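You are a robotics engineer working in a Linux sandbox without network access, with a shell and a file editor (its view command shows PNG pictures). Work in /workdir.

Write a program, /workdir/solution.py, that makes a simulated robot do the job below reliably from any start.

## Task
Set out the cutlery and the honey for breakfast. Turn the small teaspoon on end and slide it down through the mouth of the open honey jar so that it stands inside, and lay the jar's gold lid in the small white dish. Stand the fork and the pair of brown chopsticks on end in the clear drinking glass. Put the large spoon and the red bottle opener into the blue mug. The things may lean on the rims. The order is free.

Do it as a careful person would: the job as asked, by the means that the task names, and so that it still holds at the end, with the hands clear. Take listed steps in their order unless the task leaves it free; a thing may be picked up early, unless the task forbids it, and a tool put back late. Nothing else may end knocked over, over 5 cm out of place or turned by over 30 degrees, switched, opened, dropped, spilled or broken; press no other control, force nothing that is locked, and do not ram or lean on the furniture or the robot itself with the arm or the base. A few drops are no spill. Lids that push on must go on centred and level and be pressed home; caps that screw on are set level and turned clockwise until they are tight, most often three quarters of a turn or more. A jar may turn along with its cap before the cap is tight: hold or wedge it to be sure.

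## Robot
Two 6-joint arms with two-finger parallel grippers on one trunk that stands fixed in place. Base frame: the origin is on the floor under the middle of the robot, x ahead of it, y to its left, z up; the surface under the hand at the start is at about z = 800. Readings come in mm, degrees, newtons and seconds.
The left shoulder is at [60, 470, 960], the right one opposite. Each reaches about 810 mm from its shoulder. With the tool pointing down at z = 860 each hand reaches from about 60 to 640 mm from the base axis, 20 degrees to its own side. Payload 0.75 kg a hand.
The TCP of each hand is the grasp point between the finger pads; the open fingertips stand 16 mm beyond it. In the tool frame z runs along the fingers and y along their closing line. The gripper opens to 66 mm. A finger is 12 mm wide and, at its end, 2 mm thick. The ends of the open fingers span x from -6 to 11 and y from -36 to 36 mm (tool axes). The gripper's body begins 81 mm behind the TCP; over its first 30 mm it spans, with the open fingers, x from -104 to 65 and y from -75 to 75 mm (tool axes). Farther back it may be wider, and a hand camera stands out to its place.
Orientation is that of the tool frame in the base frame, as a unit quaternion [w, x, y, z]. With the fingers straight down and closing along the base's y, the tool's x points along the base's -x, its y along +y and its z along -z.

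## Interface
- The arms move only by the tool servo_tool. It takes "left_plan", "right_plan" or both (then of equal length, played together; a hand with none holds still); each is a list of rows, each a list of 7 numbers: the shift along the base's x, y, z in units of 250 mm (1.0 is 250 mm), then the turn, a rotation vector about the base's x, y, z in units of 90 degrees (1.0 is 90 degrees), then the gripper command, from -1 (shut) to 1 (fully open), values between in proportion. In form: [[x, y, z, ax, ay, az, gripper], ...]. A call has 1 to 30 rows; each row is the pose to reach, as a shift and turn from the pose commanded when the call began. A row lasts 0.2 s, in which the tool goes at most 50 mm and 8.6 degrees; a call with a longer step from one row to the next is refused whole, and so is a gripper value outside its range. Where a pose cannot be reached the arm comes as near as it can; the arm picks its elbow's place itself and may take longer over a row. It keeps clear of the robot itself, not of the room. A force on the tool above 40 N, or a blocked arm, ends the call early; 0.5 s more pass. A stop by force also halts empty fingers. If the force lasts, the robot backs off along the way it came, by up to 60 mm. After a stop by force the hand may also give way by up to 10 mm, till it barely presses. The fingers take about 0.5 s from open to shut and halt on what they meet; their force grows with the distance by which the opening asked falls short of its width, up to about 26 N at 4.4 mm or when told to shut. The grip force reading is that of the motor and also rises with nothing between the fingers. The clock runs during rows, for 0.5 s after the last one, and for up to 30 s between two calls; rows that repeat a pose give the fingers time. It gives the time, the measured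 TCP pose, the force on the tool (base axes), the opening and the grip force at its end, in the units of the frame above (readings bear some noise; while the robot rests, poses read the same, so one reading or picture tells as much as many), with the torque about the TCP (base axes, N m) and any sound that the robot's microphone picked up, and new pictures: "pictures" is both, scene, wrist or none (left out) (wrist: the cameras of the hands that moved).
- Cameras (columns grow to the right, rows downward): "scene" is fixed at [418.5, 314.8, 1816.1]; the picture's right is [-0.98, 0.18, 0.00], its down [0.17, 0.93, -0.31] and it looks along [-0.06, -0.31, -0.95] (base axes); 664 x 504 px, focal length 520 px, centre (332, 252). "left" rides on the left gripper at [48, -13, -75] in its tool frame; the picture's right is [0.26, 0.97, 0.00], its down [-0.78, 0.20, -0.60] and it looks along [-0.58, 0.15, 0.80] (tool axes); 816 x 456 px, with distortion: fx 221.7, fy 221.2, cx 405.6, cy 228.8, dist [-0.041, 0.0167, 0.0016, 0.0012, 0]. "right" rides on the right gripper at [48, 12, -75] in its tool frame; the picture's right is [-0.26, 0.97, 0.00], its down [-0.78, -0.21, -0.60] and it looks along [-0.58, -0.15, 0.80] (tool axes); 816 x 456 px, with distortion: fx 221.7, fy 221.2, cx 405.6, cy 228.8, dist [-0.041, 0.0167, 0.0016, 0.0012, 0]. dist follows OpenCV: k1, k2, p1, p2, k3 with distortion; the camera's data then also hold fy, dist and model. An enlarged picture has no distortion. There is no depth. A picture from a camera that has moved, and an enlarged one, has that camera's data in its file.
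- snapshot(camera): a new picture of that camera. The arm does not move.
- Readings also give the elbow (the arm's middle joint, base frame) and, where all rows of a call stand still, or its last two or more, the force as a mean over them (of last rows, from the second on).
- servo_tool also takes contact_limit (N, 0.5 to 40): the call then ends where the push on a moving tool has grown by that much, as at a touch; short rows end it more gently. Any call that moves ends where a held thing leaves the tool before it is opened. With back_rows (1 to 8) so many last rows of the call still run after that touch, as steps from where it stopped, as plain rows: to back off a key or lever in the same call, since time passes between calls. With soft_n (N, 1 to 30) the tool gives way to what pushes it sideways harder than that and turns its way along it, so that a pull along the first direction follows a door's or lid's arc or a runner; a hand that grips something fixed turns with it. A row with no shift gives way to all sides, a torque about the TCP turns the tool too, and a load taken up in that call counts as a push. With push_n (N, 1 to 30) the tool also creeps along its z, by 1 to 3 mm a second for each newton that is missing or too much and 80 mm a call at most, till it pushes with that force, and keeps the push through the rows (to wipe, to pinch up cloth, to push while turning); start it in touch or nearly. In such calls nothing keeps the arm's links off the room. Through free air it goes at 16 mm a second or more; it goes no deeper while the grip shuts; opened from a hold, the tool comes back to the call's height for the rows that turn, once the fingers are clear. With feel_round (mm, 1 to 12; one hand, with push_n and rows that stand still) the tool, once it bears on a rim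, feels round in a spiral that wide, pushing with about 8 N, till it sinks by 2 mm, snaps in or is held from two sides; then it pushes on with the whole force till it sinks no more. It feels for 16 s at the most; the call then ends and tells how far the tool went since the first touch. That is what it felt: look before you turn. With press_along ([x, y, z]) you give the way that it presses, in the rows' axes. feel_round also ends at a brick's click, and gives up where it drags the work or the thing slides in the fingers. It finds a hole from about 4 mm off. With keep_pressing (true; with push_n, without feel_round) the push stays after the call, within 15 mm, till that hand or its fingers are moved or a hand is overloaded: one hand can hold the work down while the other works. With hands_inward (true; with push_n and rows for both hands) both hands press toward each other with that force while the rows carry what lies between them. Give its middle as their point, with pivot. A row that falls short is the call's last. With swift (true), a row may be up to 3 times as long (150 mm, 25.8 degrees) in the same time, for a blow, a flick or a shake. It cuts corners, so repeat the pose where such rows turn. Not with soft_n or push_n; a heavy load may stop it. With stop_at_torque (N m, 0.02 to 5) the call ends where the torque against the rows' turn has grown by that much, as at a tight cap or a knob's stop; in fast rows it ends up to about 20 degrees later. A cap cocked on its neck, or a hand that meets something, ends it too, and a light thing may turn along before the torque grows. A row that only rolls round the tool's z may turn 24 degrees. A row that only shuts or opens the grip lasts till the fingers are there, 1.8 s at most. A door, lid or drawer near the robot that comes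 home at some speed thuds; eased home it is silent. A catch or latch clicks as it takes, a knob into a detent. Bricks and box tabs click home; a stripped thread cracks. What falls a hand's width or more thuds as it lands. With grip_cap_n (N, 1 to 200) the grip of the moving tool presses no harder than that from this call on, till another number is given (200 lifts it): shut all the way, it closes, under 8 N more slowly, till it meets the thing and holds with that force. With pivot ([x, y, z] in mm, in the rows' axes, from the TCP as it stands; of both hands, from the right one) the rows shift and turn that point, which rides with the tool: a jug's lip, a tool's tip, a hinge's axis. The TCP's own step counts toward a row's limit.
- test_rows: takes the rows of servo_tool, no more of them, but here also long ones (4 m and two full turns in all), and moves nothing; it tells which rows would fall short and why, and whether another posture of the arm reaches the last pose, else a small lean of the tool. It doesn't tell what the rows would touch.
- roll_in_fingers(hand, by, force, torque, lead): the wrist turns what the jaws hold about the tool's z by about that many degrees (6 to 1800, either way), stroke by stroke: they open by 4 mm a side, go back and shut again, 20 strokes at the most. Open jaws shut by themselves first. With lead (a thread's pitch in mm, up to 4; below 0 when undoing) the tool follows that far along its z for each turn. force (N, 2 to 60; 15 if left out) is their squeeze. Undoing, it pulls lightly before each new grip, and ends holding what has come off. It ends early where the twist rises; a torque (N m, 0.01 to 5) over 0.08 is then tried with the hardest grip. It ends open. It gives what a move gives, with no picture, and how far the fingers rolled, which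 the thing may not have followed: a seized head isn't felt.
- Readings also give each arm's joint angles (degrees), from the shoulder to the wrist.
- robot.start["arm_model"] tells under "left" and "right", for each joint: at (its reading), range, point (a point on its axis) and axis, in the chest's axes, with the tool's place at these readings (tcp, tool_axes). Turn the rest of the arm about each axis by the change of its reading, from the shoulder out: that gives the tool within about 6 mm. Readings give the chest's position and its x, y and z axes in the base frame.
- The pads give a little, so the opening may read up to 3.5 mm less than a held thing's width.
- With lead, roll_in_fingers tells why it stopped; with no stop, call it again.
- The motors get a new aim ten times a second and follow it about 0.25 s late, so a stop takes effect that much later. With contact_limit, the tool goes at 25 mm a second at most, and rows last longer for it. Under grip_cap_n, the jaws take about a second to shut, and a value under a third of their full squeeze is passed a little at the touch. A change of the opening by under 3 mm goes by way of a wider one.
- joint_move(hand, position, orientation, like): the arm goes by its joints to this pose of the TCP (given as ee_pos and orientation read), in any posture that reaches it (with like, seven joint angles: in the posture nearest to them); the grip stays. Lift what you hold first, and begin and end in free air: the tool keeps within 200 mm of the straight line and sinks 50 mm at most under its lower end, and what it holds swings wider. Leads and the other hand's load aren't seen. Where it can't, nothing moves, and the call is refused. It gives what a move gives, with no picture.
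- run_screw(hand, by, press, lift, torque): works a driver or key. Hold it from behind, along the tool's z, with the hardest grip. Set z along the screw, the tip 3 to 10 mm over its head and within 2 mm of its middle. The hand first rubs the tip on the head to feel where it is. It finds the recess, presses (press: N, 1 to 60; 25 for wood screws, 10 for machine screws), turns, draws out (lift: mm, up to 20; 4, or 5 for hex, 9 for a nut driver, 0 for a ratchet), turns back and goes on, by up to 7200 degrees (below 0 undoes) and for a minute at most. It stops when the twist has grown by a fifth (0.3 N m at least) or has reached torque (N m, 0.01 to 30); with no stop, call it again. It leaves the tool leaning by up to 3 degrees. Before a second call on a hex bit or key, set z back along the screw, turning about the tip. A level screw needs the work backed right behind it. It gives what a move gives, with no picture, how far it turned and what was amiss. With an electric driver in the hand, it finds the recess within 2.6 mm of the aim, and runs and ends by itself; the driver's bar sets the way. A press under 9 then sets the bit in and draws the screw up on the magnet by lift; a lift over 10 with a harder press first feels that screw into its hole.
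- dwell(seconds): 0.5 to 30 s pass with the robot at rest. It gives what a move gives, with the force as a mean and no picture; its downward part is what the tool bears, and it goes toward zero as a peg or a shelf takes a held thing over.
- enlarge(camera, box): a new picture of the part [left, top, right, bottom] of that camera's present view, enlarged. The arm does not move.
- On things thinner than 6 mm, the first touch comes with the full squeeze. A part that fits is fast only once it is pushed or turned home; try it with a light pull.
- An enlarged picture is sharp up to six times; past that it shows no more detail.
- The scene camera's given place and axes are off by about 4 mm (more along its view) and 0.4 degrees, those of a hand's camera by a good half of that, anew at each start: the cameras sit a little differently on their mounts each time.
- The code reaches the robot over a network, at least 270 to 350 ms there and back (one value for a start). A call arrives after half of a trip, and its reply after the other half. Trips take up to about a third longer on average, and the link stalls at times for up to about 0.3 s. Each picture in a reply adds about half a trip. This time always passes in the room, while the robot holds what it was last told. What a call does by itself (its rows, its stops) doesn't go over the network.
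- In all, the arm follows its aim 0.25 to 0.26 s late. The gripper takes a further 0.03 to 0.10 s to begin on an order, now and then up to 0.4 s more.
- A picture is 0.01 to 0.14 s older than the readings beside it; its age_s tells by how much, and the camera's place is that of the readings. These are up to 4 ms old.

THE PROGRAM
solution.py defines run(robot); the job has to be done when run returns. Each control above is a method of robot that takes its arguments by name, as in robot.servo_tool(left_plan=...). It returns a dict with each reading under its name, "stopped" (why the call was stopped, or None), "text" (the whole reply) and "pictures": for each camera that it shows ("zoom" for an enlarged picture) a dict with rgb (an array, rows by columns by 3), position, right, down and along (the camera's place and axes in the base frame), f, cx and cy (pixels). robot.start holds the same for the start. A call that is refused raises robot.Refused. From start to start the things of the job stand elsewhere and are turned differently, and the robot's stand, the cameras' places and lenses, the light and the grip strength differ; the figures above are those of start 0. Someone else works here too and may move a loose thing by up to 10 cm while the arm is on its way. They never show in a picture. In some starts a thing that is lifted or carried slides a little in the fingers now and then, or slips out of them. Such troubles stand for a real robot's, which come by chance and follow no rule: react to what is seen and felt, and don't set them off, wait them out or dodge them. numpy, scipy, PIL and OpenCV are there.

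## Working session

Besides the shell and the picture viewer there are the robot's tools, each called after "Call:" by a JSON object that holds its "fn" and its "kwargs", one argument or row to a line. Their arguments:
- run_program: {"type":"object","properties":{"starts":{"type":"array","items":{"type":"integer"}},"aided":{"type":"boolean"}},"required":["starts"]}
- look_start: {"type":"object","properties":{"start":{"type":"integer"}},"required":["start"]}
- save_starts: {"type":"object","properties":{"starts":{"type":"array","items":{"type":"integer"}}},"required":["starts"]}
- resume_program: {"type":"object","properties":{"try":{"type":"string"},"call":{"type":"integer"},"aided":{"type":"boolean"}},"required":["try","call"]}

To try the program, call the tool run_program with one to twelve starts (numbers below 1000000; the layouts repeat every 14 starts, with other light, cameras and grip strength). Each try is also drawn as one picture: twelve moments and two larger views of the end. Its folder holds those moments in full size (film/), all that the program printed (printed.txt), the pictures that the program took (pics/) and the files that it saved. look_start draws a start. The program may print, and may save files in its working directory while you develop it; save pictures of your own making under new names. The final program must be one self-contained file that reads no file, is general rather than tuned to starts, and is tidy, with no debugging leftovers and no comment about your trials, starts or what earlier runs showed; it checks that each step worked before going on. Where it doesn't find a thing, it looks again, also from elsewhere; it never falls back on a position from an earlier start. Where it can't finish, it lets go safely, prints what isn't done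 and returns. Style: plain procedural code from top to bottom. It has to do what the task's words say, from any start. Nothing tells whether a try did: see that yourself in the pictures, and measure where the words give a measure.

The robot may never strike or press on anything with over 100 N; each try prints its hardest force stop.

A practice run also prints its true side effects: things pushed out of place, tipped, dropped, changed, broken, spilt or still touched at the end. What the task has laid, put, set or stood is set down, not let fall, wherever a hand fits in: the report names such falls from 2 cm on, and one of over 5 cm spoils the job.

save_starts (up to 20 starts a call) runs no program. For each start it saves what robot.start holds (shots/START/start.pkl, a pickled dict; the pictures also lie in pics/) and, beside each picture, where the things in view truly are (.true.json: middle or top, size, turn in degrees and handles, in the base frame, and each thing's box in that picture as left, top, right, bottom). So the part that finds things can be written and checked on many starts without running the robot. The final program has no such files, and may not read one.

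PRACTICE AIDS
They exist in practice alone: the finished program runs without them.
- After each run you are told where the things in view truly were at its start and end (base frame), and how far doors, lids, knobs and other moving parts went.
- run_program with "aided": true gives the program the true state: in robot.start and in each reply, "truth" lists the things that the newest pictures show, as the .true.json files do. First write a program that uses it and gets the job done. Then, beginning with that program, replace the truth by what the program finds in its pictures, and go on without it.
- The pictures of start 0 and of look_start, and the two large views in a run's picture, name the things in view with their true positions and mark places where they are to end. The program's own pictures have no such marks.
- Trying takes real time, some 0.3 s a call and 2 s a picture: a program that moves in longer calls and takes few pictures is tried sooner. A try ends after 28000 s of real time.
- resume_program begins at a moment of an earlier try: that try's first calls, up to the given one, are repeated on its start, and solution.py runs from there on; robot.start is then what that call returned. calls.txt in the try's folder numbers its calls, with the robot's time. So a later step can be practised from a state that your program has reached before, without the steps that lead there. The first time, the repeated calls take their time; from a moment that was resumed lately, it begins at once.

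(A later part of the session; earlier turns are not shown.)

View /workdir/pics/ih.png

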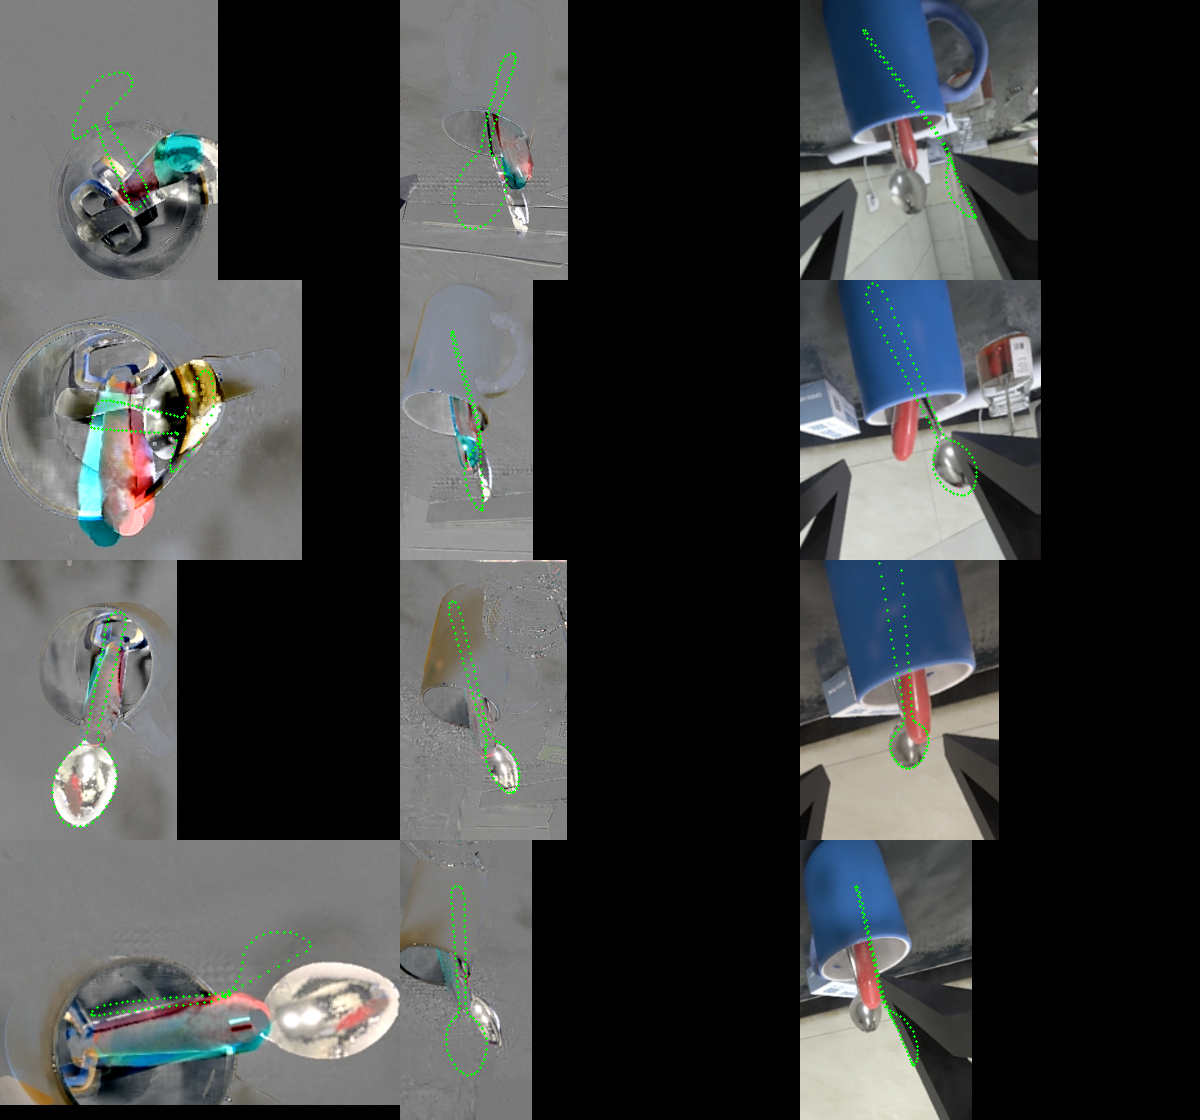

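```bash
cd /workdir && wc -l src/*.py && cat src/90_main.py
```

```text
  276 src/10_base.py
  125 src/20_calib.py
  203 src/30_shapes.py
  164 src/40_find.py
  252 src/50_space.py
  227 src/60_plan.py
  162 src/70_look.py
  319 src/90_main.py
 1728 total
# ---------------------------------------------------------------- handling

NEAR_HEIGHT = 28.0
TRIES, IN_A_ROW = 10, 5


def go_straight(robot, hand, tool, pace=0.4):
    return follow(robot, hand, line(hand, hand_pose(hand), tool)[1:], pace=pace)


def feel_down(robot, hand, tool, heights, lag):
    """Lower the hand to one height above a pose after another, till it lags behind because it has met something."""
    for height in heights:
        free = go_straight(robot, hand, raised(tool, height), 0.25)
        note("down", height, place(hand_pose(hand)) - place(tool), state["reply"][hand + "_wrist_force"][2], level=1)  # DEV
        if not free or place(hand_pose(hand))[2] > place(tool)[2] + height + lag:
            break


def holding(hand):
    return state["arms"][hand]["gap"] == 0 and opening(hand) > 0.7


def apart(name, a, b):
    """How far a thing's parts are from one another at two poses."""
    points = thing_balls(name)[:, :3] if name in CUTLERY else np.zeros((1, 3))
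    return norm(carried(a, points) - carried(b, points), axis=1).max()


def lowest(name, pose):
    """The lowest point of a thing at this pose."""
    balls = balls_at(pose, thing_balls(name))
    points = balls[:, :3] - balls[:, 3:] * UP
    return points[points[:, 2].argmin()]


def still_there(name, view):
    """Whether a hand's view shows a thing where it was found; its pose is then made more exact."""
    known = state["things"][name]
    pose, agreement = fit(name, [view], known, lying_spread(name, 5))
    other, other_agreement = fit(name, [view], known, [45, 45, 0, 0, 0, 0])
    note("look %.2f wide %.2f at %.0f" % (agreement, other_agreement, apart(name, pose, other)), versus(name, pose))  # DEV
    keep("look", (name, view, known, pose, last_truth()))  # DEV
    if agreement < CONVINCING[name] or other_agreement > agreement + 0.05 and apart(name, pose, other) > 12:
        return False
    state["things"][name] = pose
    return True


def seen_in_hand(name, hold, views):
    """A held thing's pose in the hand as the views show it, or None. A far slide has to show clearly to be believed."""
    tool = hand_pose(hold["hand"])
    known, grip, spreads = tool @ hold["in hand"], shift(PINCH), ([2, 1, 2, 1, 3, 0], [8, 1, 5, 1, 15, 0])
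    if name in CUTLERY:
        # A piece slides along its handle, rolls about it, and swings about the fingers' closing line.
        held, beside = (grip_point(name, hold["in hand"], hold["x"] - step) for step in (0, 40))
        grip = shift(held) @ spin("y", -bearing((held - beside)[::2]))
        spreads = [3, 2, 2, 7, 3, 2], [15, 2, 4, 7, 22, 3]
    near, far = (fit(name, views, known, spread, tool @ grip) for spread in spreads)
    slid = far[1] > near[1] + 0.04 and norm(turn_between(known, far[0])) < 50
    pose, agreement = far if slid else near
    change = shift(-PINCH) @ inv(tool) @ pose @ inv(hold["in hand"]) @ shift(PINCH)  # DEV
    note("in hand %.2f %.2f" % (near[1], far[1]), opening(hold["hand"]), place(change), turn_between(np.eye(4), change), versus(name, pose))  # DEV
    keep("in hand", (name, views, tool, hold["in hand"], pose, state["things"], last_truth()))  # DEV
    return inv(tool) @ pose if agreement > (0.17 if slid else 0.1) else None


def sits_well(robot, name, hold, before):
    """Look at a thing that has just been lifted; False if it is not in the fingers or, in the views before, has swung."""
    hand = hold["hand"]
    tool, view = hand_pose(hand), snapshot(robot, hand)
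    _, agreement = fit(name, [view], tool @ hold["in hand"], [5, 2, 2, 2, 6, 2], tool @ shift(PINCH))
    note("lifted %.2f" % agreement, opening(hand))  # DEV
    if agreement < 0.18 and witnesses_of([view], name, tool @ hold["in hand"]):
        return False
    seen = seen_in_hand(name, hold, [view] + watch(robot, before)) if before else None
    note("swing", seen is not None and round(apart(name, seen, hold["in hand"])))  # DEV
    return seen is None or apart(name, seen, hold["in hand"]) < 15


def let_go(robot, hand, gap, away=50 * UP):
    """Open the fingers, though not so far that they press on something, and draw the hand away."""
    back = shift(away) @ hand_pose(hand)
    set_fingers(robot, hand, gap)
    if opening(hand) < gap - 0.7:
        note("blocked", opening(hand), gap)  # DEV
        set_fingers(robot, hand, opening(hand) - 0.5)
    go_straight(robot, hand, back)


def pick_up(robot, name, hold):
    """Grip a thing and lift it, noting its pose in the hand; on failure the hand is empty."""
    hand, things = hold["hand"], state["things"]
    if not (travel(robot, hand, inverse(hand, raised(hold["tool"], LOOK_HEIGHT)), hold["gap"])
            and still_there(name, close_up(robot, hand, around(name, things[name], 20)))):
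        return False
    if not (reach(robot, hand, raised(grasp_pose(name, things[name], hold), NEAR_HEIGHT))
            and still_there(name, snapshot(robot, hand))):
        go_straight(robot, hand, raised(hand_pose(hand), 50))
        return False

    # In the first tries, a piece that has rolled or swung in the fingers is set down again.
    fussy = name in CUTLERY and state["tries"][name] <= 3
    before = [close_up(robot, camera, around(name, raised(things[name], LIFT), 40)) for camera in ("scene", OTHER[hand]) if fussy]
    tool = grasp_pose(name, things[name], hold)
    reach(robot, hand, raised(tool, 12), pace=0.3, within=1.5 if name == "lid" else 2.5)
    tips = tip_height(name, things[name], hold["x"])
    feel_down(robot, hand, tool, [6, 3, 0] if tips > 7 else [0] if tips else [-2, -4.5, -7], 2.5 if tips else 1.2)
    ease(robot, hand)
    state["handled"][name] = hold["end"]
    if place(hand_pose(hand))[2] < place(tool)[2] + (10 if tips > 7 else 6):
        set_fingers(robot, hand, 0)
    note("shut", opening(hand), round(breadth(name, hold["x"]), 1), place(hand_pose(hand)) - place(tool))  # DEV
    if holding(hand) and (-5 if fussy else -9) < opening(hand) - breadth(name, hold["x"]) < 4:
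        in_hand = inv(hand_pose(hand)) @ things[name]
        hold["in hand"] = shift([0, -grip_point(name, in_hand, hold["x"])[1], 0]) @ in_hand
        if go_straight(robot, hand, raised(tool, LIFT)) and holding(hand):
            if sits_well(robot, name, hold, before):
                return True
            feel_down(robot, hand, tool, [10, 2], 8)
    let_go(robot, hand, hold["gap"])
    return False


def lay_down(robot, name, hold, pose):
    """Carry a held thing to a pose on the counter and let it go there; if there is no way, set it down where it is."""
    hand, tool = hold["hand"], grasp_pose(name, pose, hold)
    hanging = max(0, TABLE - lowest(name, tool @ hold["in hand"])[2])
    for _ in range(3):
        if not holding(hand):
            return
        if travel(robot, hand, inverse(hand, raised(tool, LIFT + hanging)), held=(name, hold["in hand"])):
            break
        go_straight(robot, hand, raised(hand_pose(hand), 40))
    else:
        tool, hanging = raised(hand_pose(hand), TABLE - lowest(name, hand_pose(hand) @ hold["in hand"])[2]), 0
    height = place(hand_pose(hand))[2] - place(tool)[2]
    feel_down(robot, hand, tool, np.r_[np.arange(height - 18, 12, -12), 8, 2], 5)
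    state["things"][name] = tool @ inv(grasp_pose(name, pose, hold)) @ pose
    let_go(robot, hand, hold["gap"])


def start_watching(robot, name, hold, way):
    """Turn the idle hand's camera on the vessel; gives its view and the scene camera's before the thing comes."""
    hand, vessel = hold["hand"], GOALS[name]
    postures = np.vstack([hold["lifted"], inverse(hand, raised(hold["tool"], LOOK_HEIGHT)), way["joints"][[0, 4, 6]]])
    q = viewpoint(OTHER[hand], over_rim(vessel), worker=arm_balls(hand, postures, 40).reshape(-1, 4), across=way["down"][:3, 1])
    posted = q is not None and travel(robot, OTHER[hand], q, FULL_OPENING)
    views = [close_up(robot, "scene", surroundings(vessel))]
    pose, agreement = fit(vessel, views, state["things"][vessel], lying_spread(vessel, 2))
    if agreement > CONVINCING[vessel]:
        state["things"][vessel] = pose
    if posted:
        views.append(aligned(close_up(robot, OTHER[hand], surroundings(vessel)), vessel))
    return views


def vessel_in_place(vessel, views):
    plain = [{key: value for key, value in view.items() if key != "before"} for view in views]
    pose, agreement = fit(vessel, plain, state["things"][vessel], lying_spread(vessel, 4))
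    note("vessel %.2f" % agreement, place(pose) - place(state["things"][vessel]), versus(vessel, pose))  # DEV
    return agreement > 0.8 * CONVINCING[vessel] and norm(place(pose) - place(state["things"][vessel])) < 6


def hover(robot, name, hold, way, before):
    """Hold a thing over its vessel as it is seen to sit in the fingers; gives the way down from there, or None."""
    hand, vessel = hold["hand"], GOALS[name]
    for _ in range(4):
        reach(robot, hand, way["above"], within=4)
        if not holding(hand):
            return None
        views = watch(robot, before)
        seen = seen_in_hand(name, hold, [snapshot(robot, hand)] + (views if name in CUTLERY else []))
        if seen is None or not vessel_in_place(vessel, views):
            return None
        change, hold["in hand"] = apart(name, seen, hold["in hand"]), seen
        way = placing(name, hold, seen, joints(hand), 0.1)
        if not way or change < 12 and apart(name, hand_pose(hand) @ seen, way["above"] @ seen) < 15:
            return way
    return None


def enter(robot, name, hold, way, before):
    """Lower a held thing through its vessel's mouth and on to the bottom; False if it is seen or felt to miss."""
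    hand, vessel = hold["hand"], GOALS[name]
    mouth = max(12, place(way["above"])[2] - place(way["down"])[2] - RIM_GAP - 20)
    if not (reach(robot, hand, way["above"], within=2) and reach(robot, hand, raised(way["down"], mouth), pace=0.35)):
        return False
    views = watch(robot, before) if name in CUTLERY else []
    seen = seen_in_hand(name, hold, [snapshot(robot, hand)] + views)
    hold["in hand"] = hold["in hand"] if seen is None else seen
    pose = hand_pose(hand) @ hold["in hand"]
    foot = (lowest(name, pose) if name in CUTLERY else place(pose)) - place(state["things"][vessel])
    note("foot", foot)  # DEV
    if name == "lid":
        if norm(foot[:2]) < 10:
            feel_down(robot, hand, way["down"], [0], 4)
    elif norm(foot[:2]) < WALLS[vessel][0] + 3 and foot[2] < WALLS[vessel][2] - 5 and vessel_in_place(vessel, views):
        feel_down(robot, hand, way["down"], [22, 10, 0], 6)
    return place(hand_pose(hand))[2] < place(way["down"])[2] + mouth / 2


def put_in(robot, name, hold, before):
    """Take a held thing to its vessel and leave it there. If that fails, it stays in the hand, unless it slipped out."""
    hand, vessel = hold["hand"], GOALS[name]
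    way = placing(name, hold, hold["in hand"], joints(hand))
    if not (way and travel(robot, hand, way["joints"][0], held=(name, hold["in hand"]))):
        return
    for _ in range(3):
        way = hover(robot, name, hold, way, before)
        if not way:
            return
        note("way", "az %.0f cost %.1f room %.0f" % (bearing(way["down"][:3, 2]), way["cost"], way["room"]))  # DEV
        entered = enter(robot, name, hold, way, before)
        if entered or not holding(hand):
            break
        go_straight(robot, hand, way["above"])
    else:
        return
    let_go(robot, hand, release_gap(name, hold), place(way["back"]) - place(way["down"]))
    state["things"][name], there = in_vessel(name, hold["end"], watch(robot, before) + [snapshot(robot, hand)])
    there = there or inspect(robot, name)
    if (there or entered) and not strays(robot, [name]):
        state["done"].append(name)
        state["unseen"] += [name] * (not there)


def serve(robot, name):
    """One try at getting a thing into its vessel, or at least to a place from which it can be got there."""
    plan = best_plan(name, state["things"][name])
    if plan:
        hold, aside = plan["hold"], None if name in state["handled"] else state["things"][name]
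        note(name, {k: v for k, v in hold.items() if k in ("hand", "end", "x", "tilt", "roll", "bank")}, "cost %.1f" % plan["cost"])  # DEV
        before = start_watching(robot, name, hold, plan["way"])
    else:
        hold, aside = relocation(name)
        note(name, "no plan", hold and {k: v for k, v in hold.items() if k in ("hand", "end", "x", "tilt", "roll", "bank", "cost")}, aside is not None and (place(aside), bearing(aside[:3, 0])))  # DEV
    if not (hold and pick_up(robot, name, hold)):
        return
    if plan:
        put_in(robot, name, hold, before)
    if holding(hold["hand"]):
        aside = better_place(name, hold) if aside is None else aside
        lay_down(robot, name, hold, state["things"][name] if aside is None else aside)


# ---------------------------------------------------------------- the job

def get_ready(robot):
    """Bring the arms to a known posture and calibrate them; gives the scene camera's and the hands' views of the counter."""
    state["lenses"] = {camera: view_of(picture, camera) for camera, picture in robot.start["pictures"].items()}
    for hand in HANDS:
        q = inverse(hand, parking(hand))
        x, y, z, w = Rotation.from_matrix(axes(parking(hand))).as_quat()
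        state["reply"] = robot.joint_move(hand=hand, position=place(parking(hand)).tolist(), orientation=[w, x, y, z],
                                          like=np.insert(q, 2, 0).tolist())
        state["arms"][hand] = {"aim": q, "slack": np.zeros(6), "gap": FULL_OPENING}
    for _ in range(2):
        tiles, views = scene_tiles(robot, True), list(lookouts(robot))
        good = calibrate(tiles, views)
        note("calibrated", [agreeing(m) for m in state["matches"]], state["errors"]["left"], state["errors"]["right"])  # DEV
        keep("errors", state["errors"])  # DEV
        if min(good.values()) >= 3:
            return tiles, views
    return None, None


def to_do():
    return [name for name in GOALS if name not in state["done"]]


def needed():
    """The things that still have to be handled and their vessels, in the order in which they are sought."""
    return [name for name in CONVINCING if any(name in (piece, GOALS[piece]) for piece in to_do())]


def take_stock(robot):
    """Calibrate and find the things for the first time; False if the cameras cannot be calibrated."""
    tiles, views = get_ready(robot)
    if not tiles:
        return False
    survey(robot, locate(robot, needed(), top_view(tiles), tiles + views))
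    learn_background(tiles)
    note("first", *[versus(name, pose, 8) for name, pose in state["things"].items()])  # DEV
    spots = np.vstack([around(name, pose, 0) for name, pose in state["things"].items()])[:, :2]
    state["stretch"] = spots.min(0), spots.max(0)
    return True


def lay_the_table(robot):
    things, tries = state["things"], state["tries"]
    while any(tries[name] < TRIES for name in to_do()):
        name = min(to_do(), key=lambda name: tries[name] // IN_A_ROW)
        if name in things and GOALS[name] in things:
            tries[name] += 1
            serve(robot, name)
            survey(robot, [other for other in needed() if other in things or other in FLOOR])
        elif survey(robot, [GOALS[name], name]):
            tries[name] += IN_A_ROW
        if not to_do():
            for name, pose in strays(robot, state["done"]).items():
                things[name] = pose
                state["done"].remove(name)


def run(robot):
    state.update(reply=robot.start, errors={name: np.zeros(6) for name in EXPECTED_ERRORS}, arms={},
                 things={}, done=[], unseen=[], handled={}, tries=dict.fromkeys(GOALS, 0))
    try:
        if take_stock(robot):
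            lay_the_table(robot)
    except robot.Refused as refusal:
        print(f"The robot refused a call: {refusal}")
    for name in to_do():
        print(f"Not done: {name} into the {GOALS[name]}.")
    for name in state["unseen"]:
        print(f"Not confirmed: the {name} was let go in the {GOALS[name]}, but cannot be made out there.")
    if not to_do() + state["unseen"]:
        print("Done: everything is in its place.")
```

```bash
cd /workdir && cat src/40_find.py
```

```text
# ---------------------------------------------------------------- finding the things

CELL = 2.0
# The things in the order in which they are sought, each with the least agreement that counts as seeing it.
CONVINCING = {"lid": 0.25, "mug": 0.22, "dish": 0.25, "bottle opener": 0.22, "jar": 0.14, "glass": 0.13,
              "chopsticks": 0.28, "large spoon": 0.28, "fork": 0.28, "teaspoon": 0.27}


def top_view(views):
    """Edges and colours of the counter, from views that were taken from one place."""
    colours, seen = mosaic(views, plane(MAP_AREA, CELL / 2))
    field = edge_field(colours, 1.0) * cv2.erode(seen.astype(np.uint8), np.ones((7, 7), np.uint8))[..., None]
    background = state["background"] if views[0]["camera"] == "scene" and "background" in state else 0 * field
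    return {"eye": place(camera_pose(views[0])), "colours": cv2.blur(colours, (3, 3)),
            "field": cv2.GaussianBlur(field, (0, 0), 1.4) - background * seen[..., None]}


def learn_background(views):
    """Note the edges that belong to none of the things, so that they mislead no later search."""
    top = top_view(views)
    for name, pose in state["things"].items():
        balls = body(name, pose)
        for spot, radius in zip(top_pixels(top, balls[:, :3]), balls[:, 3]):
            cv2.circle(top["field"], spot.astype(int).tolist(), int(radius + 12), (0, 0), -1)
    state["background"] = top["field"]


def top_pixels(top, points):
    """The pixels of a top view at which points above the counter appear."""
    eye = top["eye"]
    spots = eye[:2] + (points[..., :2] - eye[:2]) * (eye[2] - TABLE) / (eye[2] - points[..., 2:])
    return ((spots - MAP_AREA[::2]) / (CELL / 2))[..., ::-1]


def telltale(name, top, pose):
    """Whether a thing at this pose has its own colour, and the pose, with the mug's handle turned to where it is blue."""
    rings = np.vstack([radius * heading(np.arange(0, 360, 15)) for radius in (14, 20, 25)])
    spots = {"lid": rings + 14 * UP, "dish": rings + 20 * UP, "jar": rings / 2 + 88 * UP,
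             "bottle opener": spine("bottle opener", np.arange(8, 85, 4)),
             "chopsticks": [(x, y, 6) for x in range(90, 220, 10) for y in range(-7, 8, 2)],
             "mug": [(x, y, z) for x, z in ((71, 42), (71, 54), (68, 65), (62, 73), (54, 77)) for y in (-3, 0, 3)]}
    if name not in spots:
        return True, pose
    poses = pose @ spin("z", np.arange(0, 360, 3) if name == "mug" else [0])
    r, g, b = np.moveaxis(pick(top["colours"], top_pixels(top, carried(poses, spots[name]))) + 3, -1, 0)
    gold, white = (r > 1.2 * b) & (g > 1.1 * b), (r > 85) & (g > 85) & (b > 85)
    red, brown, blue = (r > 1.22 * g) & (r > 1.22 * b), (r > 1.1 * g) & (r > 1.1 * b), (b > 1.3 * r) & (b > g + 14)
    share = {"lid": gold, "dish": white, "jar": red, "bottle opener": red, "chopsticks": brown, "mug": blue}[name].mean(-1)
    return share.max() > (0.12 if name == "chopsticks" else 0.4), poses[share.argmax()]


def candidates(name, top, area):
    """The poses in an area at which a thing's outline best meets the edges of a top view, the best first."""
    strokes = outline(name, 1e5 * UP)
    weights = np.ones(len(strokes))
    if name in CUTLERY:
        # An edge that runs on beyond the ends belongs to something else.
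        beyond = [[(x, y, 3), (x + 1, y, 3)] for y in (-4, 4) for d in (10, 18, 26, 34) for x in (-d, length(name) + d)]
        strokes, weights = np.vstack([strokes, beyond]), np.r_[weights, np.full(len(beyond), -2.0)]
    centre = middle(name) * [1, 1, 0]
    spots, slopes = strokes.mean(1) - centre, bearing(strokes[:, 0] - strokes[:, 1])
    heights = 4 * np.rint(spots[:, 2] / 4) if name in CUTLERY else np.rint(spots[:, 2] / 2) * 2
    pad = int(norm(spots[:, :2], axis=1).max() / CELL) + 2
    grid = plane(np.add(area, pad * CELL * np.array([-1, 1, -1, 1])), CELL)
    rows, columns = np.array(grid.shape[:2]) - 2 * pad
    fields = {z: pick(top["field"], top_pixels(top, grid + z * UP)) for z in set(heights)}
    layers = {(z, k): field @ np.float32(heading(30 * k)[:2] * [-1, 1]) for z, field in fields.items() for k in range(12)}

    best, best_yaw = np.full((rows, columns), -99, np.float32), np.zeros((rows, columns))
    for yaw in range(0, 360, 3) if name in CUTLERY else [0]:
        total = np.zeros((rows, columns), np.float32)
        cells = np.rint(carried(spin("z", yaw), spots)[:, :2] / CELL).astype(int) + pad
        for (i, j), z, k, weight in zip(cells, heights, np.rint((slopes + yaw) / 15).astype(int) % 12, weights):
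            cv2.scaleAdd(layers[z, k][i:i + rows, j:j + columns], weight, total, total)
        best_yaw[total > best] = yaw
        best = np.maximum(best, total)
    peaks = np.argwhere((best >= cv2.dilate(best, np.ones((9, 9)))) & (best > 0))
    return [(shift(grid[i + pad, j + pad]) @ spin("z", best_yaw[i, j]) @ shift(-centre), best[i, j] / np.sum(weights > 0))
            for i, j in peaks[np.argsort(-best[tuple(peaks.T)])[:40]]]


def body(name, pose):
    """Balls that fill a thing at this pose."""
    if name in WALLS:
        _, radius, height = WALLS[name]
        return np.array([np.r_[place(pose) + z * UP, radius] for z in np.linspace(10, max(10, height - 20), 4)])
    return balls_at(pose, thing_balls(name))


def explained(name, pose, top, others):
    """Whether most of what would be a thing at this pose is, in the top view, one of the other things."""
    mine = top_pixels(top, body(name, pose)[:, :3])
    covered = np.zeros(len(mine), bool)
    for other, where in others.items():
        balls = body(other, where)
        covered |= np.any(cdist(mine, top_pixels(top, balls[:, :3])) * CELL / 2 < balls[:, 3] + 4, 1)
    return covered.mean() > 0.45


def lying_spread(name, size):
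    return [size, size, 0, 0, 0, size / 2 if name in CUTLERY else 0]


def find(name, top, area, others, views, doubt=0.0):
    """The pose of a thing on the counter, as a top view suggests it and the views bear it out, or None."""
    found = []
    for pose, rough in candidates(name, top, area):
        if len(found) == 5 or rough < (0.75 * found[0][2] if found else 0.7 * (CONVINCING[name] + doubt)):
            break
        if telltale(name, top, pose)[0] and not explained(name, pose, top, others):
            found.append(fit(name, views, pose, lying_spread(name, 3)) + (rough,))
    pose, agreement, _ = max(found, key=lambda entry: entry[1] + entry[2], default=(None, 0, 0))
    note(name, [(round(f[1], 2), round(float(f[2]), 2)) for f in found], level=1)  # DEV
    return telltale(name, top, pose)[1] if agreement > CONVINCING[name] + doubt else None


def fallen(name, rough, views):
    """The pose near a rough one of a thing that may lie face down or at a slant, and its agreement with the views."""
    centre = carried(rough, [middle(name)])[0]
    spread = np.array([12, 12, 5, 14 if name in ("lid", "bottle opener") else 6, 14, 6 if name in CUTLERY else 0.0])
    # At the border of the known stretch the counter may end, so a part that lies there may hang lower.
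    margins = inland(carried(rough, skin(name)))
    borne = skin(name)[margins >= min(30, np.median(margins))]
    found = []
    for face_down in (False, True) if name in TWO_FACED else (False,):
        plain = raised(lying(name, face_down), -TABLE)

        def poses(numbers):
            pose = shift(centre + numbers[..., :3]) @ spin("z", bearing(rough[:3, 0])) @ turn(numbers[..., 3:]) @ plain
            return raised(grounded(pose, borne), np.abs(numbers[..., 2]))

        def score(guesses, level):
            return rate(witnesses, poses(guesses), level) - 0.01 * np.sum(np.tanh(np.abs(guesses / (spread + 1e-6)))[:, 2:5], -1)

        witnesses = witnesses_of(views, name, poses(0 * spread))
        if witnesses:
            best, agreement = search(score, spread, (0, 0, 0, 1, 1, 1, 2, 2, 2, 3, 3, 3, 3), 5000, 600)
            found.append((poses(best), agreement))
    note("fallen", name, [round(float(f[1]), 2) for f in found])  # DEV
    return max(found, key=lambda entry: entry[1], default=(rough, 0.0))


def standing(name, end, views):
    """The pose in which a piece, with that end down, leans in its vessel, and its agreement with the views."""
    vessel = GOALS[name]
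    centre, (inner, _, height) = place(state["things"][vessel]), WALLS[vessel]
    foot, shaft = spine(name, np.array([length(name), length(name) - 95] if end == 1 else [0, 95]))
    along_x = spin("y", np.degrees(np.arctan2(*(shaft - foot)[[2, 0]]))) @ shift(-foot)
    spread = np.array([180, 180, 12, 8, 6, 5.0])

    def poses(numbers):
        azimuth, roll, out, aside, lift, slack = numbers.T
        low = np.stack([np.clip(out - 14, -inner, 10), np.clip(aside, -25, 25), FLOOR[vessel] + np.abs(lift)], -1)
        way = np.stack([inner - 2 - np.abs(slack), 0 * slack, height + 0 * slack], -1) - low
        return (shift(centre) @ spin("z", azimuth) @ shift(low) @ spin("z", bearing(way))
                @ spin("y", angle_between(way, UP) - 90) @ spin("x", roll) @ along_x)

    def score(guesses, level):
        return rate(witnesses, poses(guesses), level) - 0.004 * np.sum((guesses / spread)[:, 2:] ** 2, -1)

    sunk = -1 if vessel == "glass" else 60
    witnesses = witnesses_of(views, name, poses(0 * spread), (-1, length(name) - sunk) if end == 1 else (sunk, 999), anywhere=True)
    best, agreement = search(score, spread, (0, 0, 0, 0, 1, 1, 1, 1, 2, 2, 2, 2), 8000, 1000)
    return poses(best), agreement
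```

```bash
cd /workdir && cat src/10_base.py src/70_look.py
```

```text
"""Set out the cutlery and the honey for breakfast.

Lengths are in mm and angles in degrees. A pose is a 4 x 4 matrix; most helpers also take stacks of them.
"""
import cv2
import numpy as np
from numpy.linalg import inv, norm
from scipy.spatial.distance import cdist
from scipy.spatial.transform import Rotation

TABLE = 800.0
UP = np.array([0.0, 0.0, 1.0])
HANDS = ("left", "right")
OTHER = {"left": "right", "right": "left"}
SIDE = {"left": -1.0, "right": 1.0}

# What the program has learnt so far: the last readings, the calibration, the things' poses.
state = {}
random = np.random.default_rng(0)


# ---------------------------------------------------------------- geometry

def unit(v):
    return np.asarray(v, float) / (norm(v, axis=-1, keepdims=True) + 1e-9)


def heading(degrees):
    a = np.radians(degrees)
    return np.stack([np.cos(a), np.sin(a), 0 * a], -1)


def bearing(v):
    return np.degrees(np.arctan2(v[..., 1], v[..., 0]))


def angle_between(a, b):
    return np.degrees(np.arccos(np.clip(np.sum(unit(a) * unit(b), -1), -1, 1)))


def shift(vector):
    pose = np.tile(np.eye(4), np.shape(vector)[:-1] + (1, 1))
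    pose[..., :3, 3] = vector
    return pose


def turn(vector):
    """The pose that turns by a rotation vector."""
    pose = shift(np.zeros(np.shape(vector)))
    pose[..., :3, :3] = Rotation.from_rotvec(np.radians(vector).reshape(-1, 3)).as_matrix().reshape(pose.shape[:-2] + (3, 3))
    return pose


def spin(axis, degrees):
    """The pose that turns about the x, y or z axis."""
    i, j = {"x": (1, 2), "y": (2, 0), "z": (0, 1)}[axis]
    a = np.radians(degrees)
    pose = np.tile(np.eye(4), np.shape(a) + (1, 1))
    pose[..., i, i] = pose[..., j, j] = np.cos(a)
    pose[..., j, i], pose[..., i, j] = np.sin(a), -np.sin(a)
    return pose


def nudge(x):
    """The pose made of a shift and a rotation vector, six numbers in all."""
    return shift(x[..., :3]) @ turn(x[..., 3:])


def raised(pose, height):
    return shift(np.multiply.outer(height, UP)) @ pose


def place(pose):
    return pose[..., :3, 3]


def axes(pose):
    return pose[..., :3, :3]


def carried(pose, points):
    """Points that are given in the pose's frame, in the frame around it."""
    return np.asarray(points, float) @ np.swapaxes(axes(pose), -1, -2) + place(pose)[..., None, :]


def turn_between(a, b):
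    """Rotation vector that takes the axes of pose a to those of pose b."""
    return Rotation.from_matrix(axes(b) @ np.swapaxes(axes(a), -1, -2)).as_rotvec(degrees=True)


def options(**values):
    """All combinations of the values, as one array under each name."""
    return dict(zip(values, (grid.ravel() for grid in np.meshgrid(*values.values(), indexing="ij"))))


def search(score, spread, stages, first=1500, count=400):
    """Differential evolution round zero; score(guesses, stage) rates rows of numbers. Gives the best and its score."""
    guesses = np.vstack([0 * spread, random.normal(size=(first, len(spread))) * spread])
    for stage in stages:
        scores = np.concatenate([score(part, stage) for part in np.array_split(guesses, len(guesses) // 500 + 1)])
        best = guesses[np.argsort(-scores)[:count // 10]]
        a, b, c = best[random.integers(len(best), size=(3, count))]
        guesses = np.vstack([best, a + 0.8 * random.random((count, 1)) * (b - c)
                             + 0.04 * spread * random.random((count, 1)) * random.normal(size=a.shape)])
    return best[0], scores.max()


# ---------------------------------------------------------------- arms

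SHOULDER = {"left": np.array([60.0, 470.0, 960.0]), "right": np.array([60.0, -470.0, 960.0])}
UPPER_ARM, FOREARM, HAND_LENGTH, ELBOW_BEND = 305.9, 300.0, 200.0, 11.25
FULL_OPENING = 66.0


def tool_pose(position, azimuth, tilt, roll=0.0):
    """Fingers tilted from straight down toward the azimuth; at roll 0 the camera is on the low side."""
    return shift(position) @ spin("z", azimuth) @ spin("y", 180 - np.asarray(tilt)) @ spin("z", roll)


def links(hand, q):
    """The elbow's place, the wrist's place and the tool's pose at these joint angles."""
    s = SIDE[hand]
    base = spin("z", s * q[..., 0])
    fore = base @ spin("y", q[..., 1] + q[..., 2])
    tool = fore @ spin("z", s * q[..., 3]) @ spin("y", q[..., 4]) @ spin("z", s * q[..., 5])
    elbow = SHOULDER[hand] + UPPER_ARM * (base @ spin("y", q[..., 1] + ELBOW_BEND))[..., :3, 2]
    wrist = elbow + FOREARM * fore[..., :3, 2]
    tool[..., :3, 3] = wrist + HAND_LENGTH * tool[..., :3, 2]
    return elbow, wrist, tool


def forward(hand, q):
    return links(hand, q)[2]


def inverse(hand, tool):
    """Joint angles for a pose of the tool; where it is too far, the elbow comes out straight."""
    s = SIDE[hand]
    w = place(tool) - HAND_LENGTH * tool[..., :3, 2] - SHOULDER[hand]
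    bend = np.arccos(np.clip((np.sum(w * w, -1) - UPPER_ARM ** 2 - FOREARM ** 2) / (2 * UPPER_ARM * FOREARM), -1, 1))
    lean = np.degrees(np.arctan2(norm(w[..., :2], axis=-1), w[..., 2])
                      - np.arctan2(FOREARM * np.sin(bend), UPPER_ARM + FOREARM * np.cos(bend)))
    M = spin("y", -lean - np.degrees(bend)) @ spin("z", -bearing(w)) @ tool
    return np.stack([s * bearing(w), lean - ELBOW_BEND, np.degrees(bend) + ELBOW_BEND, s * bearing(M[..., :3, 2]),
                     np.degrees(np.arccos(np.clip(M[..., 2, 2], -1, 1))), s * bearing(M[..., 2, :2] * [-1, 1])], -1)


def read_pose(hand):
    w, x, y, z = state["reply"][hand + "_orientation"]
    return shift(state["reply"][hand + "_ee_pos"]) @ turn(Rotation.from_quat([x, y, z, w]).as_rotvec(degrees=True))


def joints(hand):
    """The true joint angles."""
    return inverse(hand, read_pose(hand)) + state["errors"][hand]


def hand_pose(hand):
    """The true pose of the tool."""
    return forward(hand, joints(hand))


def opening(hand):
    return state["reply"][hand + "_opening"]


def arms_as_read():
    return {hand: (inverse(hand, read_pose(hand)), opening(hand)) for hand in HANDS}


# ---------------------------------------------------------------- cameras

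def view_of(picture, camera):
    """A picture with all that is needed to place its camera, whose axes are right, down and along."""
    view = {key: picture[key] for key in ("rgb", "f", "cx", "cy")}
    mount = shift(picture["position"])
    mount[:3, :3] = np.array([picture["right"], picture["down"], picture["along"]]).T
    return dict(view, camera=camera, fy=picture.get("fy", picture["f"]), dist=picture.get("dist"), arms=arms_as_read(),
                mount=inv(read_pose(camera)) @ mount if camera in HANDS else mount)


def camera_pose(view, errors=None):
    """The true pose of a view's camera."""
    errors, camera = errors or state["errors"], view["camera"]
    mount = view["mount"] @ nudge(errors[camera + " camera"])
    return forward(camera, view["arms"][camera][0] + errors[camera]) @ mount if camera in HANDS else mount


def project(view, points, eye=None):
    """Pixels (column, row) at which points appear."""
    eye = camera_pose(view) if eye is None else eye
    d = (np.asarray(points) - place(eye)) @ axes(eye)
    z = np.maximum(d[..., 2], 1e-3)
    x, y = np.clip(d[..., 0] / z, -2.6, 2.6), np.clip(d[..., 1] / z, -2.6, 2.6)
    if view["dist"] is not None:
        k1, k2, p1, p2, k3 = view["dist"]
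        r = x * x + y * y
        g = 1 + r * (k1 + r * (k2 + r * k3))
        x, y = x * g + 2 * p1 * x * y + p2 * (r + 2 * x * x), y * g + p1 * (r + 2 * y * y) + 2 * p2 * x * y
    return np.stack([view["cx"] - 0.5 + view["f"] * x, view["cy"] - 0.5 + view["fy"] * y], -1)


def hit_table(eye, rays):
    """Where rays, given in a camera's axes, meet the counter."""
    d = rays @ axes(eye).T
    return place(eye) + d * ((TABLE - place(eye)[2]) / np.minimum(d[..., 2], -1e-6))[..., None]


def shows(view, points, eye=None):
    """Which points lie in the view and are not hidden by the fingers of the camera's own hand."""
    eye = camera_pose(view) if eye is None else eye
    uv = project(view, points, eye)
    seen = np.all((uv >= 0) & (uv <= np.array(view["rgb"].shape[1::-1]) - 1), -1)
    if view["camera"] in HANDS:
        lens, d = place(view["mount"]), (points - place(eye)) @ axes(eye) @ axes(view["mount"]).T
        t = (12 - lens[0]) / np.minimum(d[..., 0], -1e-6)
        y, z = np.abs(lens[1] + t * d[..., 1]) - view["arms"][view["camera"]][1] / 2, lens[2] + t * d[..., 2]
        seen &= ((z > 22 - 0.45 * np.maximum(y, 0)) | ((y < -8) & (z > -45))) & (d @ view["mount"][:3, 2] > 10)
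    return seen


def pick(image, uv):
    """An image's values at a 2-d array of pixels; zero outside it."""
    return cv2.remap(image, np.clip(uv, -9, 9999).astype(np.float32), None, cv2.INTER_LINEAR)


def sample(view, points, eye=None):
    """Colours at a 2-d array of points, and which of them the view shows."""
    return pick(view["rgb"], project(view, points, eye)).astype(np.float32), shows(view, points, eye)


def plane(area, step, z=TABLE):
    """Grid of points over the area (x from, x to, y from, y to); rows follow x, columns y."""
    x, y = np.meshgrid(np.arange(area[0], area[1], step), np.arange(area[2], area[3], step), indexing="ij")
    return np.stack([x, y, np.full(x.shape, z)], -1)


def mosaic(views, points):
    """One picture of the points from several views of the same camera, and which of them it shows."""
    total, weight = np.zeros(points.shape, np.float32), np.zeros(points.shape[:2], np.float32)
    for view in views:
        colours, seen = sample(view, points)
        w = np.minimum(cv2.distanceTransform(seen.astype(np.uint8), cv2.DIST_L1, 3), 20) * (view["f"] / 1000) ** 4
        total += colours * w[..., None]
        weight += w
    return total / np.maximum(weight, 1e-9)[..., None], weight > 0


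def snapshot(robot, camera):
    return view_of(robot.snapshot(camera=camera)["pictures"][camera], camera)


def enlarged(robot, camera, box):
    return dict(view_of(robot.enlarge(camera=camera, box=box)["pictures"]["zoom"], camera), box=box)


def close_up(robot, camera, points):
    """Enlarged picture round the points."""
    whole = dict(state["lenses"][camera], arms=arms_as_read())
    size = np.array(whole["rgb"].shape[1::-1])
    uv = np.clip(project(whole, points).reshape(-1, 2), 0, size)
    low, high = uv.min(0), uv.max(0)
    half = np.clip(np.max((high - low) / size), 1 / 6, 1) * size / 2
    middle = np.clip((low + high) / 2, half, size - half)
    return enlarged(robot, camera, [int(round(v)) for v in np.r_[middle - half, middle + half]])


def watch(robot, before):
    """The same close-ups anew; what counts in them is what has changed. A resting arm creeps, so the old ones are bent to fit."""
    views = []
    for old in before:
        view = enlarged(robot, old["camera"], old["box"])
        now, then = (cv2.cvtColor(rgb, cv2.COLOR_RGB2GRAY) for rgb in (view["rgb"], old["rgb"]))
        flow = np.clip(cv2.calcOpticalFlowFarneback(now, then, None, 0.5, 3, 41, 3, 7, 1.5, 0), -10, 10)
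        views.append(dict(view, mount=old["mount"], before=pick(old["rgb"], np.dstack(np.indices(now.shape)[::-1]) + flow)))
    return views
# ---------------------------------------------------------------- looking round

SEARCH_AREA = (230, 720, -480, 500)
# Poses of the left hand from which its camera sees the counter: place, azimuth and tilt. The right hand mirrors them.
LOOKOUTS = (([430, 250, 1000], 0, -25), ([480, 100, 1000], 80, -20), ([480, 200, 1010], -130, -20),
            ([400, 200, 1020], -30, 30), ([520, 250, 1000], -90, 10), ([380, 130, 1020], 40, -10))


def around(name, pose, margin):
    """Points that enclose a thing with a margin."""
    balls = body(name, pose)
    return (balls[:, None, :3] + (balls[:, None, 3:] + margin) * np.vstack([np.eye(3), -np.eye(3)])).reshape(-1, 3)


def scene_tiles(robot, fine):
    """Enlarged pictures of the scene camera that cover the counter."""
    areas = ([(x - 150, x + 151, y - 140, y + 141) for x in (350, 640) for y in (-380, -125, 130, 390)] if fine
             else [(230, 700, y - 170, y + 171) for y in (-270, 20, 310)])
    return [close_up(robot, "scene", plane(area, 10)) for area in areas]


def lookouts(robot):
    """Take each hand round its lookouts, giving its camera's view at each."""
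    for hand in HANDS:
        s = -SIDE[hand]
        for (x, y, z), azimuth, tilt in LOOKOUTS:
            for rise in (0, 70):
                q = inverse(hand, tool_pose([x, s * y, z + rise], s * azimuth, tilt))
                if joint_room(hand, q) > 0 and clearance(hand, q, FULL_OPENING) > 25 and travel(robot, hand, q, FULL_OPENING):
                    yield snapshot(robot, hand)
                    break
        park(robot, hand)


def others_than(name):
    """The poses of all other things, except those that are in this one."""
    return {other: pose for other, pose in state["things"].items()
            if other != name and not (other in state["done"] and GOALS[other] == name)}


def in_vessel(name, end, views):
    """The pose that a thing would have in its vessel, and whether the views show it there."""
    if name == "lid":
        pose, agreement = fit(name, views, state["things"]["dish"] @ shift((FLOOR["dish"] + 1) * UP), [4, 4, 2, 3, 3, 0])
    else:
        pose, agreement = standing(name, end, views)
    note("in vessel", name, "%.2f" % agreement, versus(name, pose))  # DEV
    keep("in vessel", (name, end, views, state["things"], pose, last_truth()))  # DEV
    return pose, agreement > (0.25 if name == "lid" else 0.14 if "before" in views[0] else 0.22)


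def over_rim(vessel):
    """Points above a vessel's mouth, where what stands in it shows."""
    return place(state["things"][vessel]) + np.outer(WALLS[vessel][2] + np.array([0, 35, 85]), UP)


def surroundings(vessel):
    """Points that enclose a vessel and all that may lean out of it or be held over it."""
    reach, height = {"dish": (60, 80), "jar": (60, 270)}.get(vessel, (125, 230))
    return place(state["things"][vessel]) + np.vstack([55 * heading(np.arange(0, 360, 45)),
                                                       reach * heading(np.arange(0, 360, 45)) + height * UP])


def aligned(view, vessel):
    """A hand camera's view with its direction corrected so that the vessel is where it is known to be."""
    eye, pose = camera_pose(view), state["things"][vessel]
    seen, agreement = fit(vessel, [view], pose, [0, 0, 0, 0.6, 0.6, 0], eye)
    note("aligned %.2f" % agreement, turn_between(pose, seen))  # DEV
    return dict(view, mount=view["mount"] @ inv(eye) @ pose @ inv(seen) @ eye) if agreement > CONVINCING[vessel] else view


def look_round(robot, points, targets, tilts):
    """Close views of the points from above and from a place of each hand that sees the targets."""
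    park_both(robot)
    views = [close_up(robot, "scene", points)]
    for hand in HANDS:
        q = viewpoint(hand, targets, tilts)
        if q is not None and travel(robot, hand, q, FULL_OPENING):
            views.append(close_up(robot, hand, points))
        park(robot, hand)
    return views


def inspect(robot, name):
    """Whether a thing is seen in its vessel from above and from both sides; its pose there is then noted."""
    vessel = GOALS[name]
    scene, *sides = look_round(robot, surroundings(vessel), over_rim(vessel), (45, 58, 70))
    pose, there = in_vessel(name, state["handled"][name], [scene] + [aligned(view, vessel) for view in sides])
    if there:
        state["things"][name] = pose
    return there


def examine(robot, name, rough):
    """How a thing lies that may have turned over or rest on something; None if it is not near its rough pose."""
    if rough is None:
        return None
    views = look_round(robot, around(name, rough, 35), body(name, rough)[:16:4, :3] + 15 * UP, (25, 38, 50))
    pose, agreement = fallen(name, rough, views)
    note("examined", name, "%.2f" % agreement, round(place(pose)[2] - TABLE), pose[2, :3] * 57.3, versus(name, pose))  # DEV
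    keep("fallen", (name, rough, views, state["things"], pose, last_truth()))  # DEV
    return pose if agreement > 0.26 else None


def locate(robot, names, top, views, doubt=0.0):
    """Seek things in a top view, first round where they were; gives those that are not found."""
    things, missing = state["things"], []
    for name in names:
        pose, areas = None, [SEARCH_AREA]
        if name in things:
            x, y, _ = carried(things[name], [middle(name)])[0]
            areas.insert(0, (x - 120, x + 120, y - 120, y + 120))
        if name in things and name in FLOOR:
            pose, agreement = fit(name, views, things[name], lying_spread(name, 3))
            note("again", name, "%.2f" % agreement, level=1)  # DEV
            pose = pose if agreement > CONVINCING[name] else None
        for area in areas:
            if pose is None and name in state["handled"]:
                pose = examine(robot, name, find(name, top, area, others_than(name), views, doubt - 0.07))
            elif pose is None:
                pose = find(name, top, area, others_than(name), views, doubt)
        if pose is None:
            missing.append(name)
            continue
        for piece in state["done"]:
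            if GOALS[piece] == name:
                things[piece] = shift(place(pose) - place(things[name])) @ things[piece]
        things[name] = pose
    return missing


def survey(robot, names):
    """Find these things anew, with more and more effort; gives those that stay missing, and forgets where they were."""
    park_both(robot)
    missing, views = names, []
    for fine in (False, True):
        if missing:
            views = scene_tiles(robot, fine)
            missing = locate(robot, missing, top_view(views), views)
    state["done"] += [name for name in missing if name in state["handled"] and GOALS[name] in state["things"] and inspect(robot, name)]
    missing = [name for name in missing if name not in state["done"]]
    for view in lookouts(robot) if missing else ():
        views.append(view)
        missing = locate(robot, missing, top_view([view]), views, 0.03)
        if not missing:
            break
    park_both(robot)
    for name in missing:
        state["things"].pop(name, None)
    note("survey", "missing" * bool(missing), *missing, *[versus(name, state["things"][name], 8) for name in names if name in state["things"]])  # DEV
    return missing


def strays(robot, names):
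    """Those of these things that should be in their vessels and yet are seen on the counter, with their poses."""
    park_both(robot)
    views = scene_tiles(robot, False)
    top = top_view(views)
    found = {name: find(name, top, SEARCH_AREA, state["things"], views, 0.1) for name in names}
    keep("strays", (views, state["things"], state["background"]))  # DEV
    note("strays", [name for name, pose in found.items() if pose is not None])  # DEV
    return {name: pose for name, pose in found.items() if pose is not None}
```

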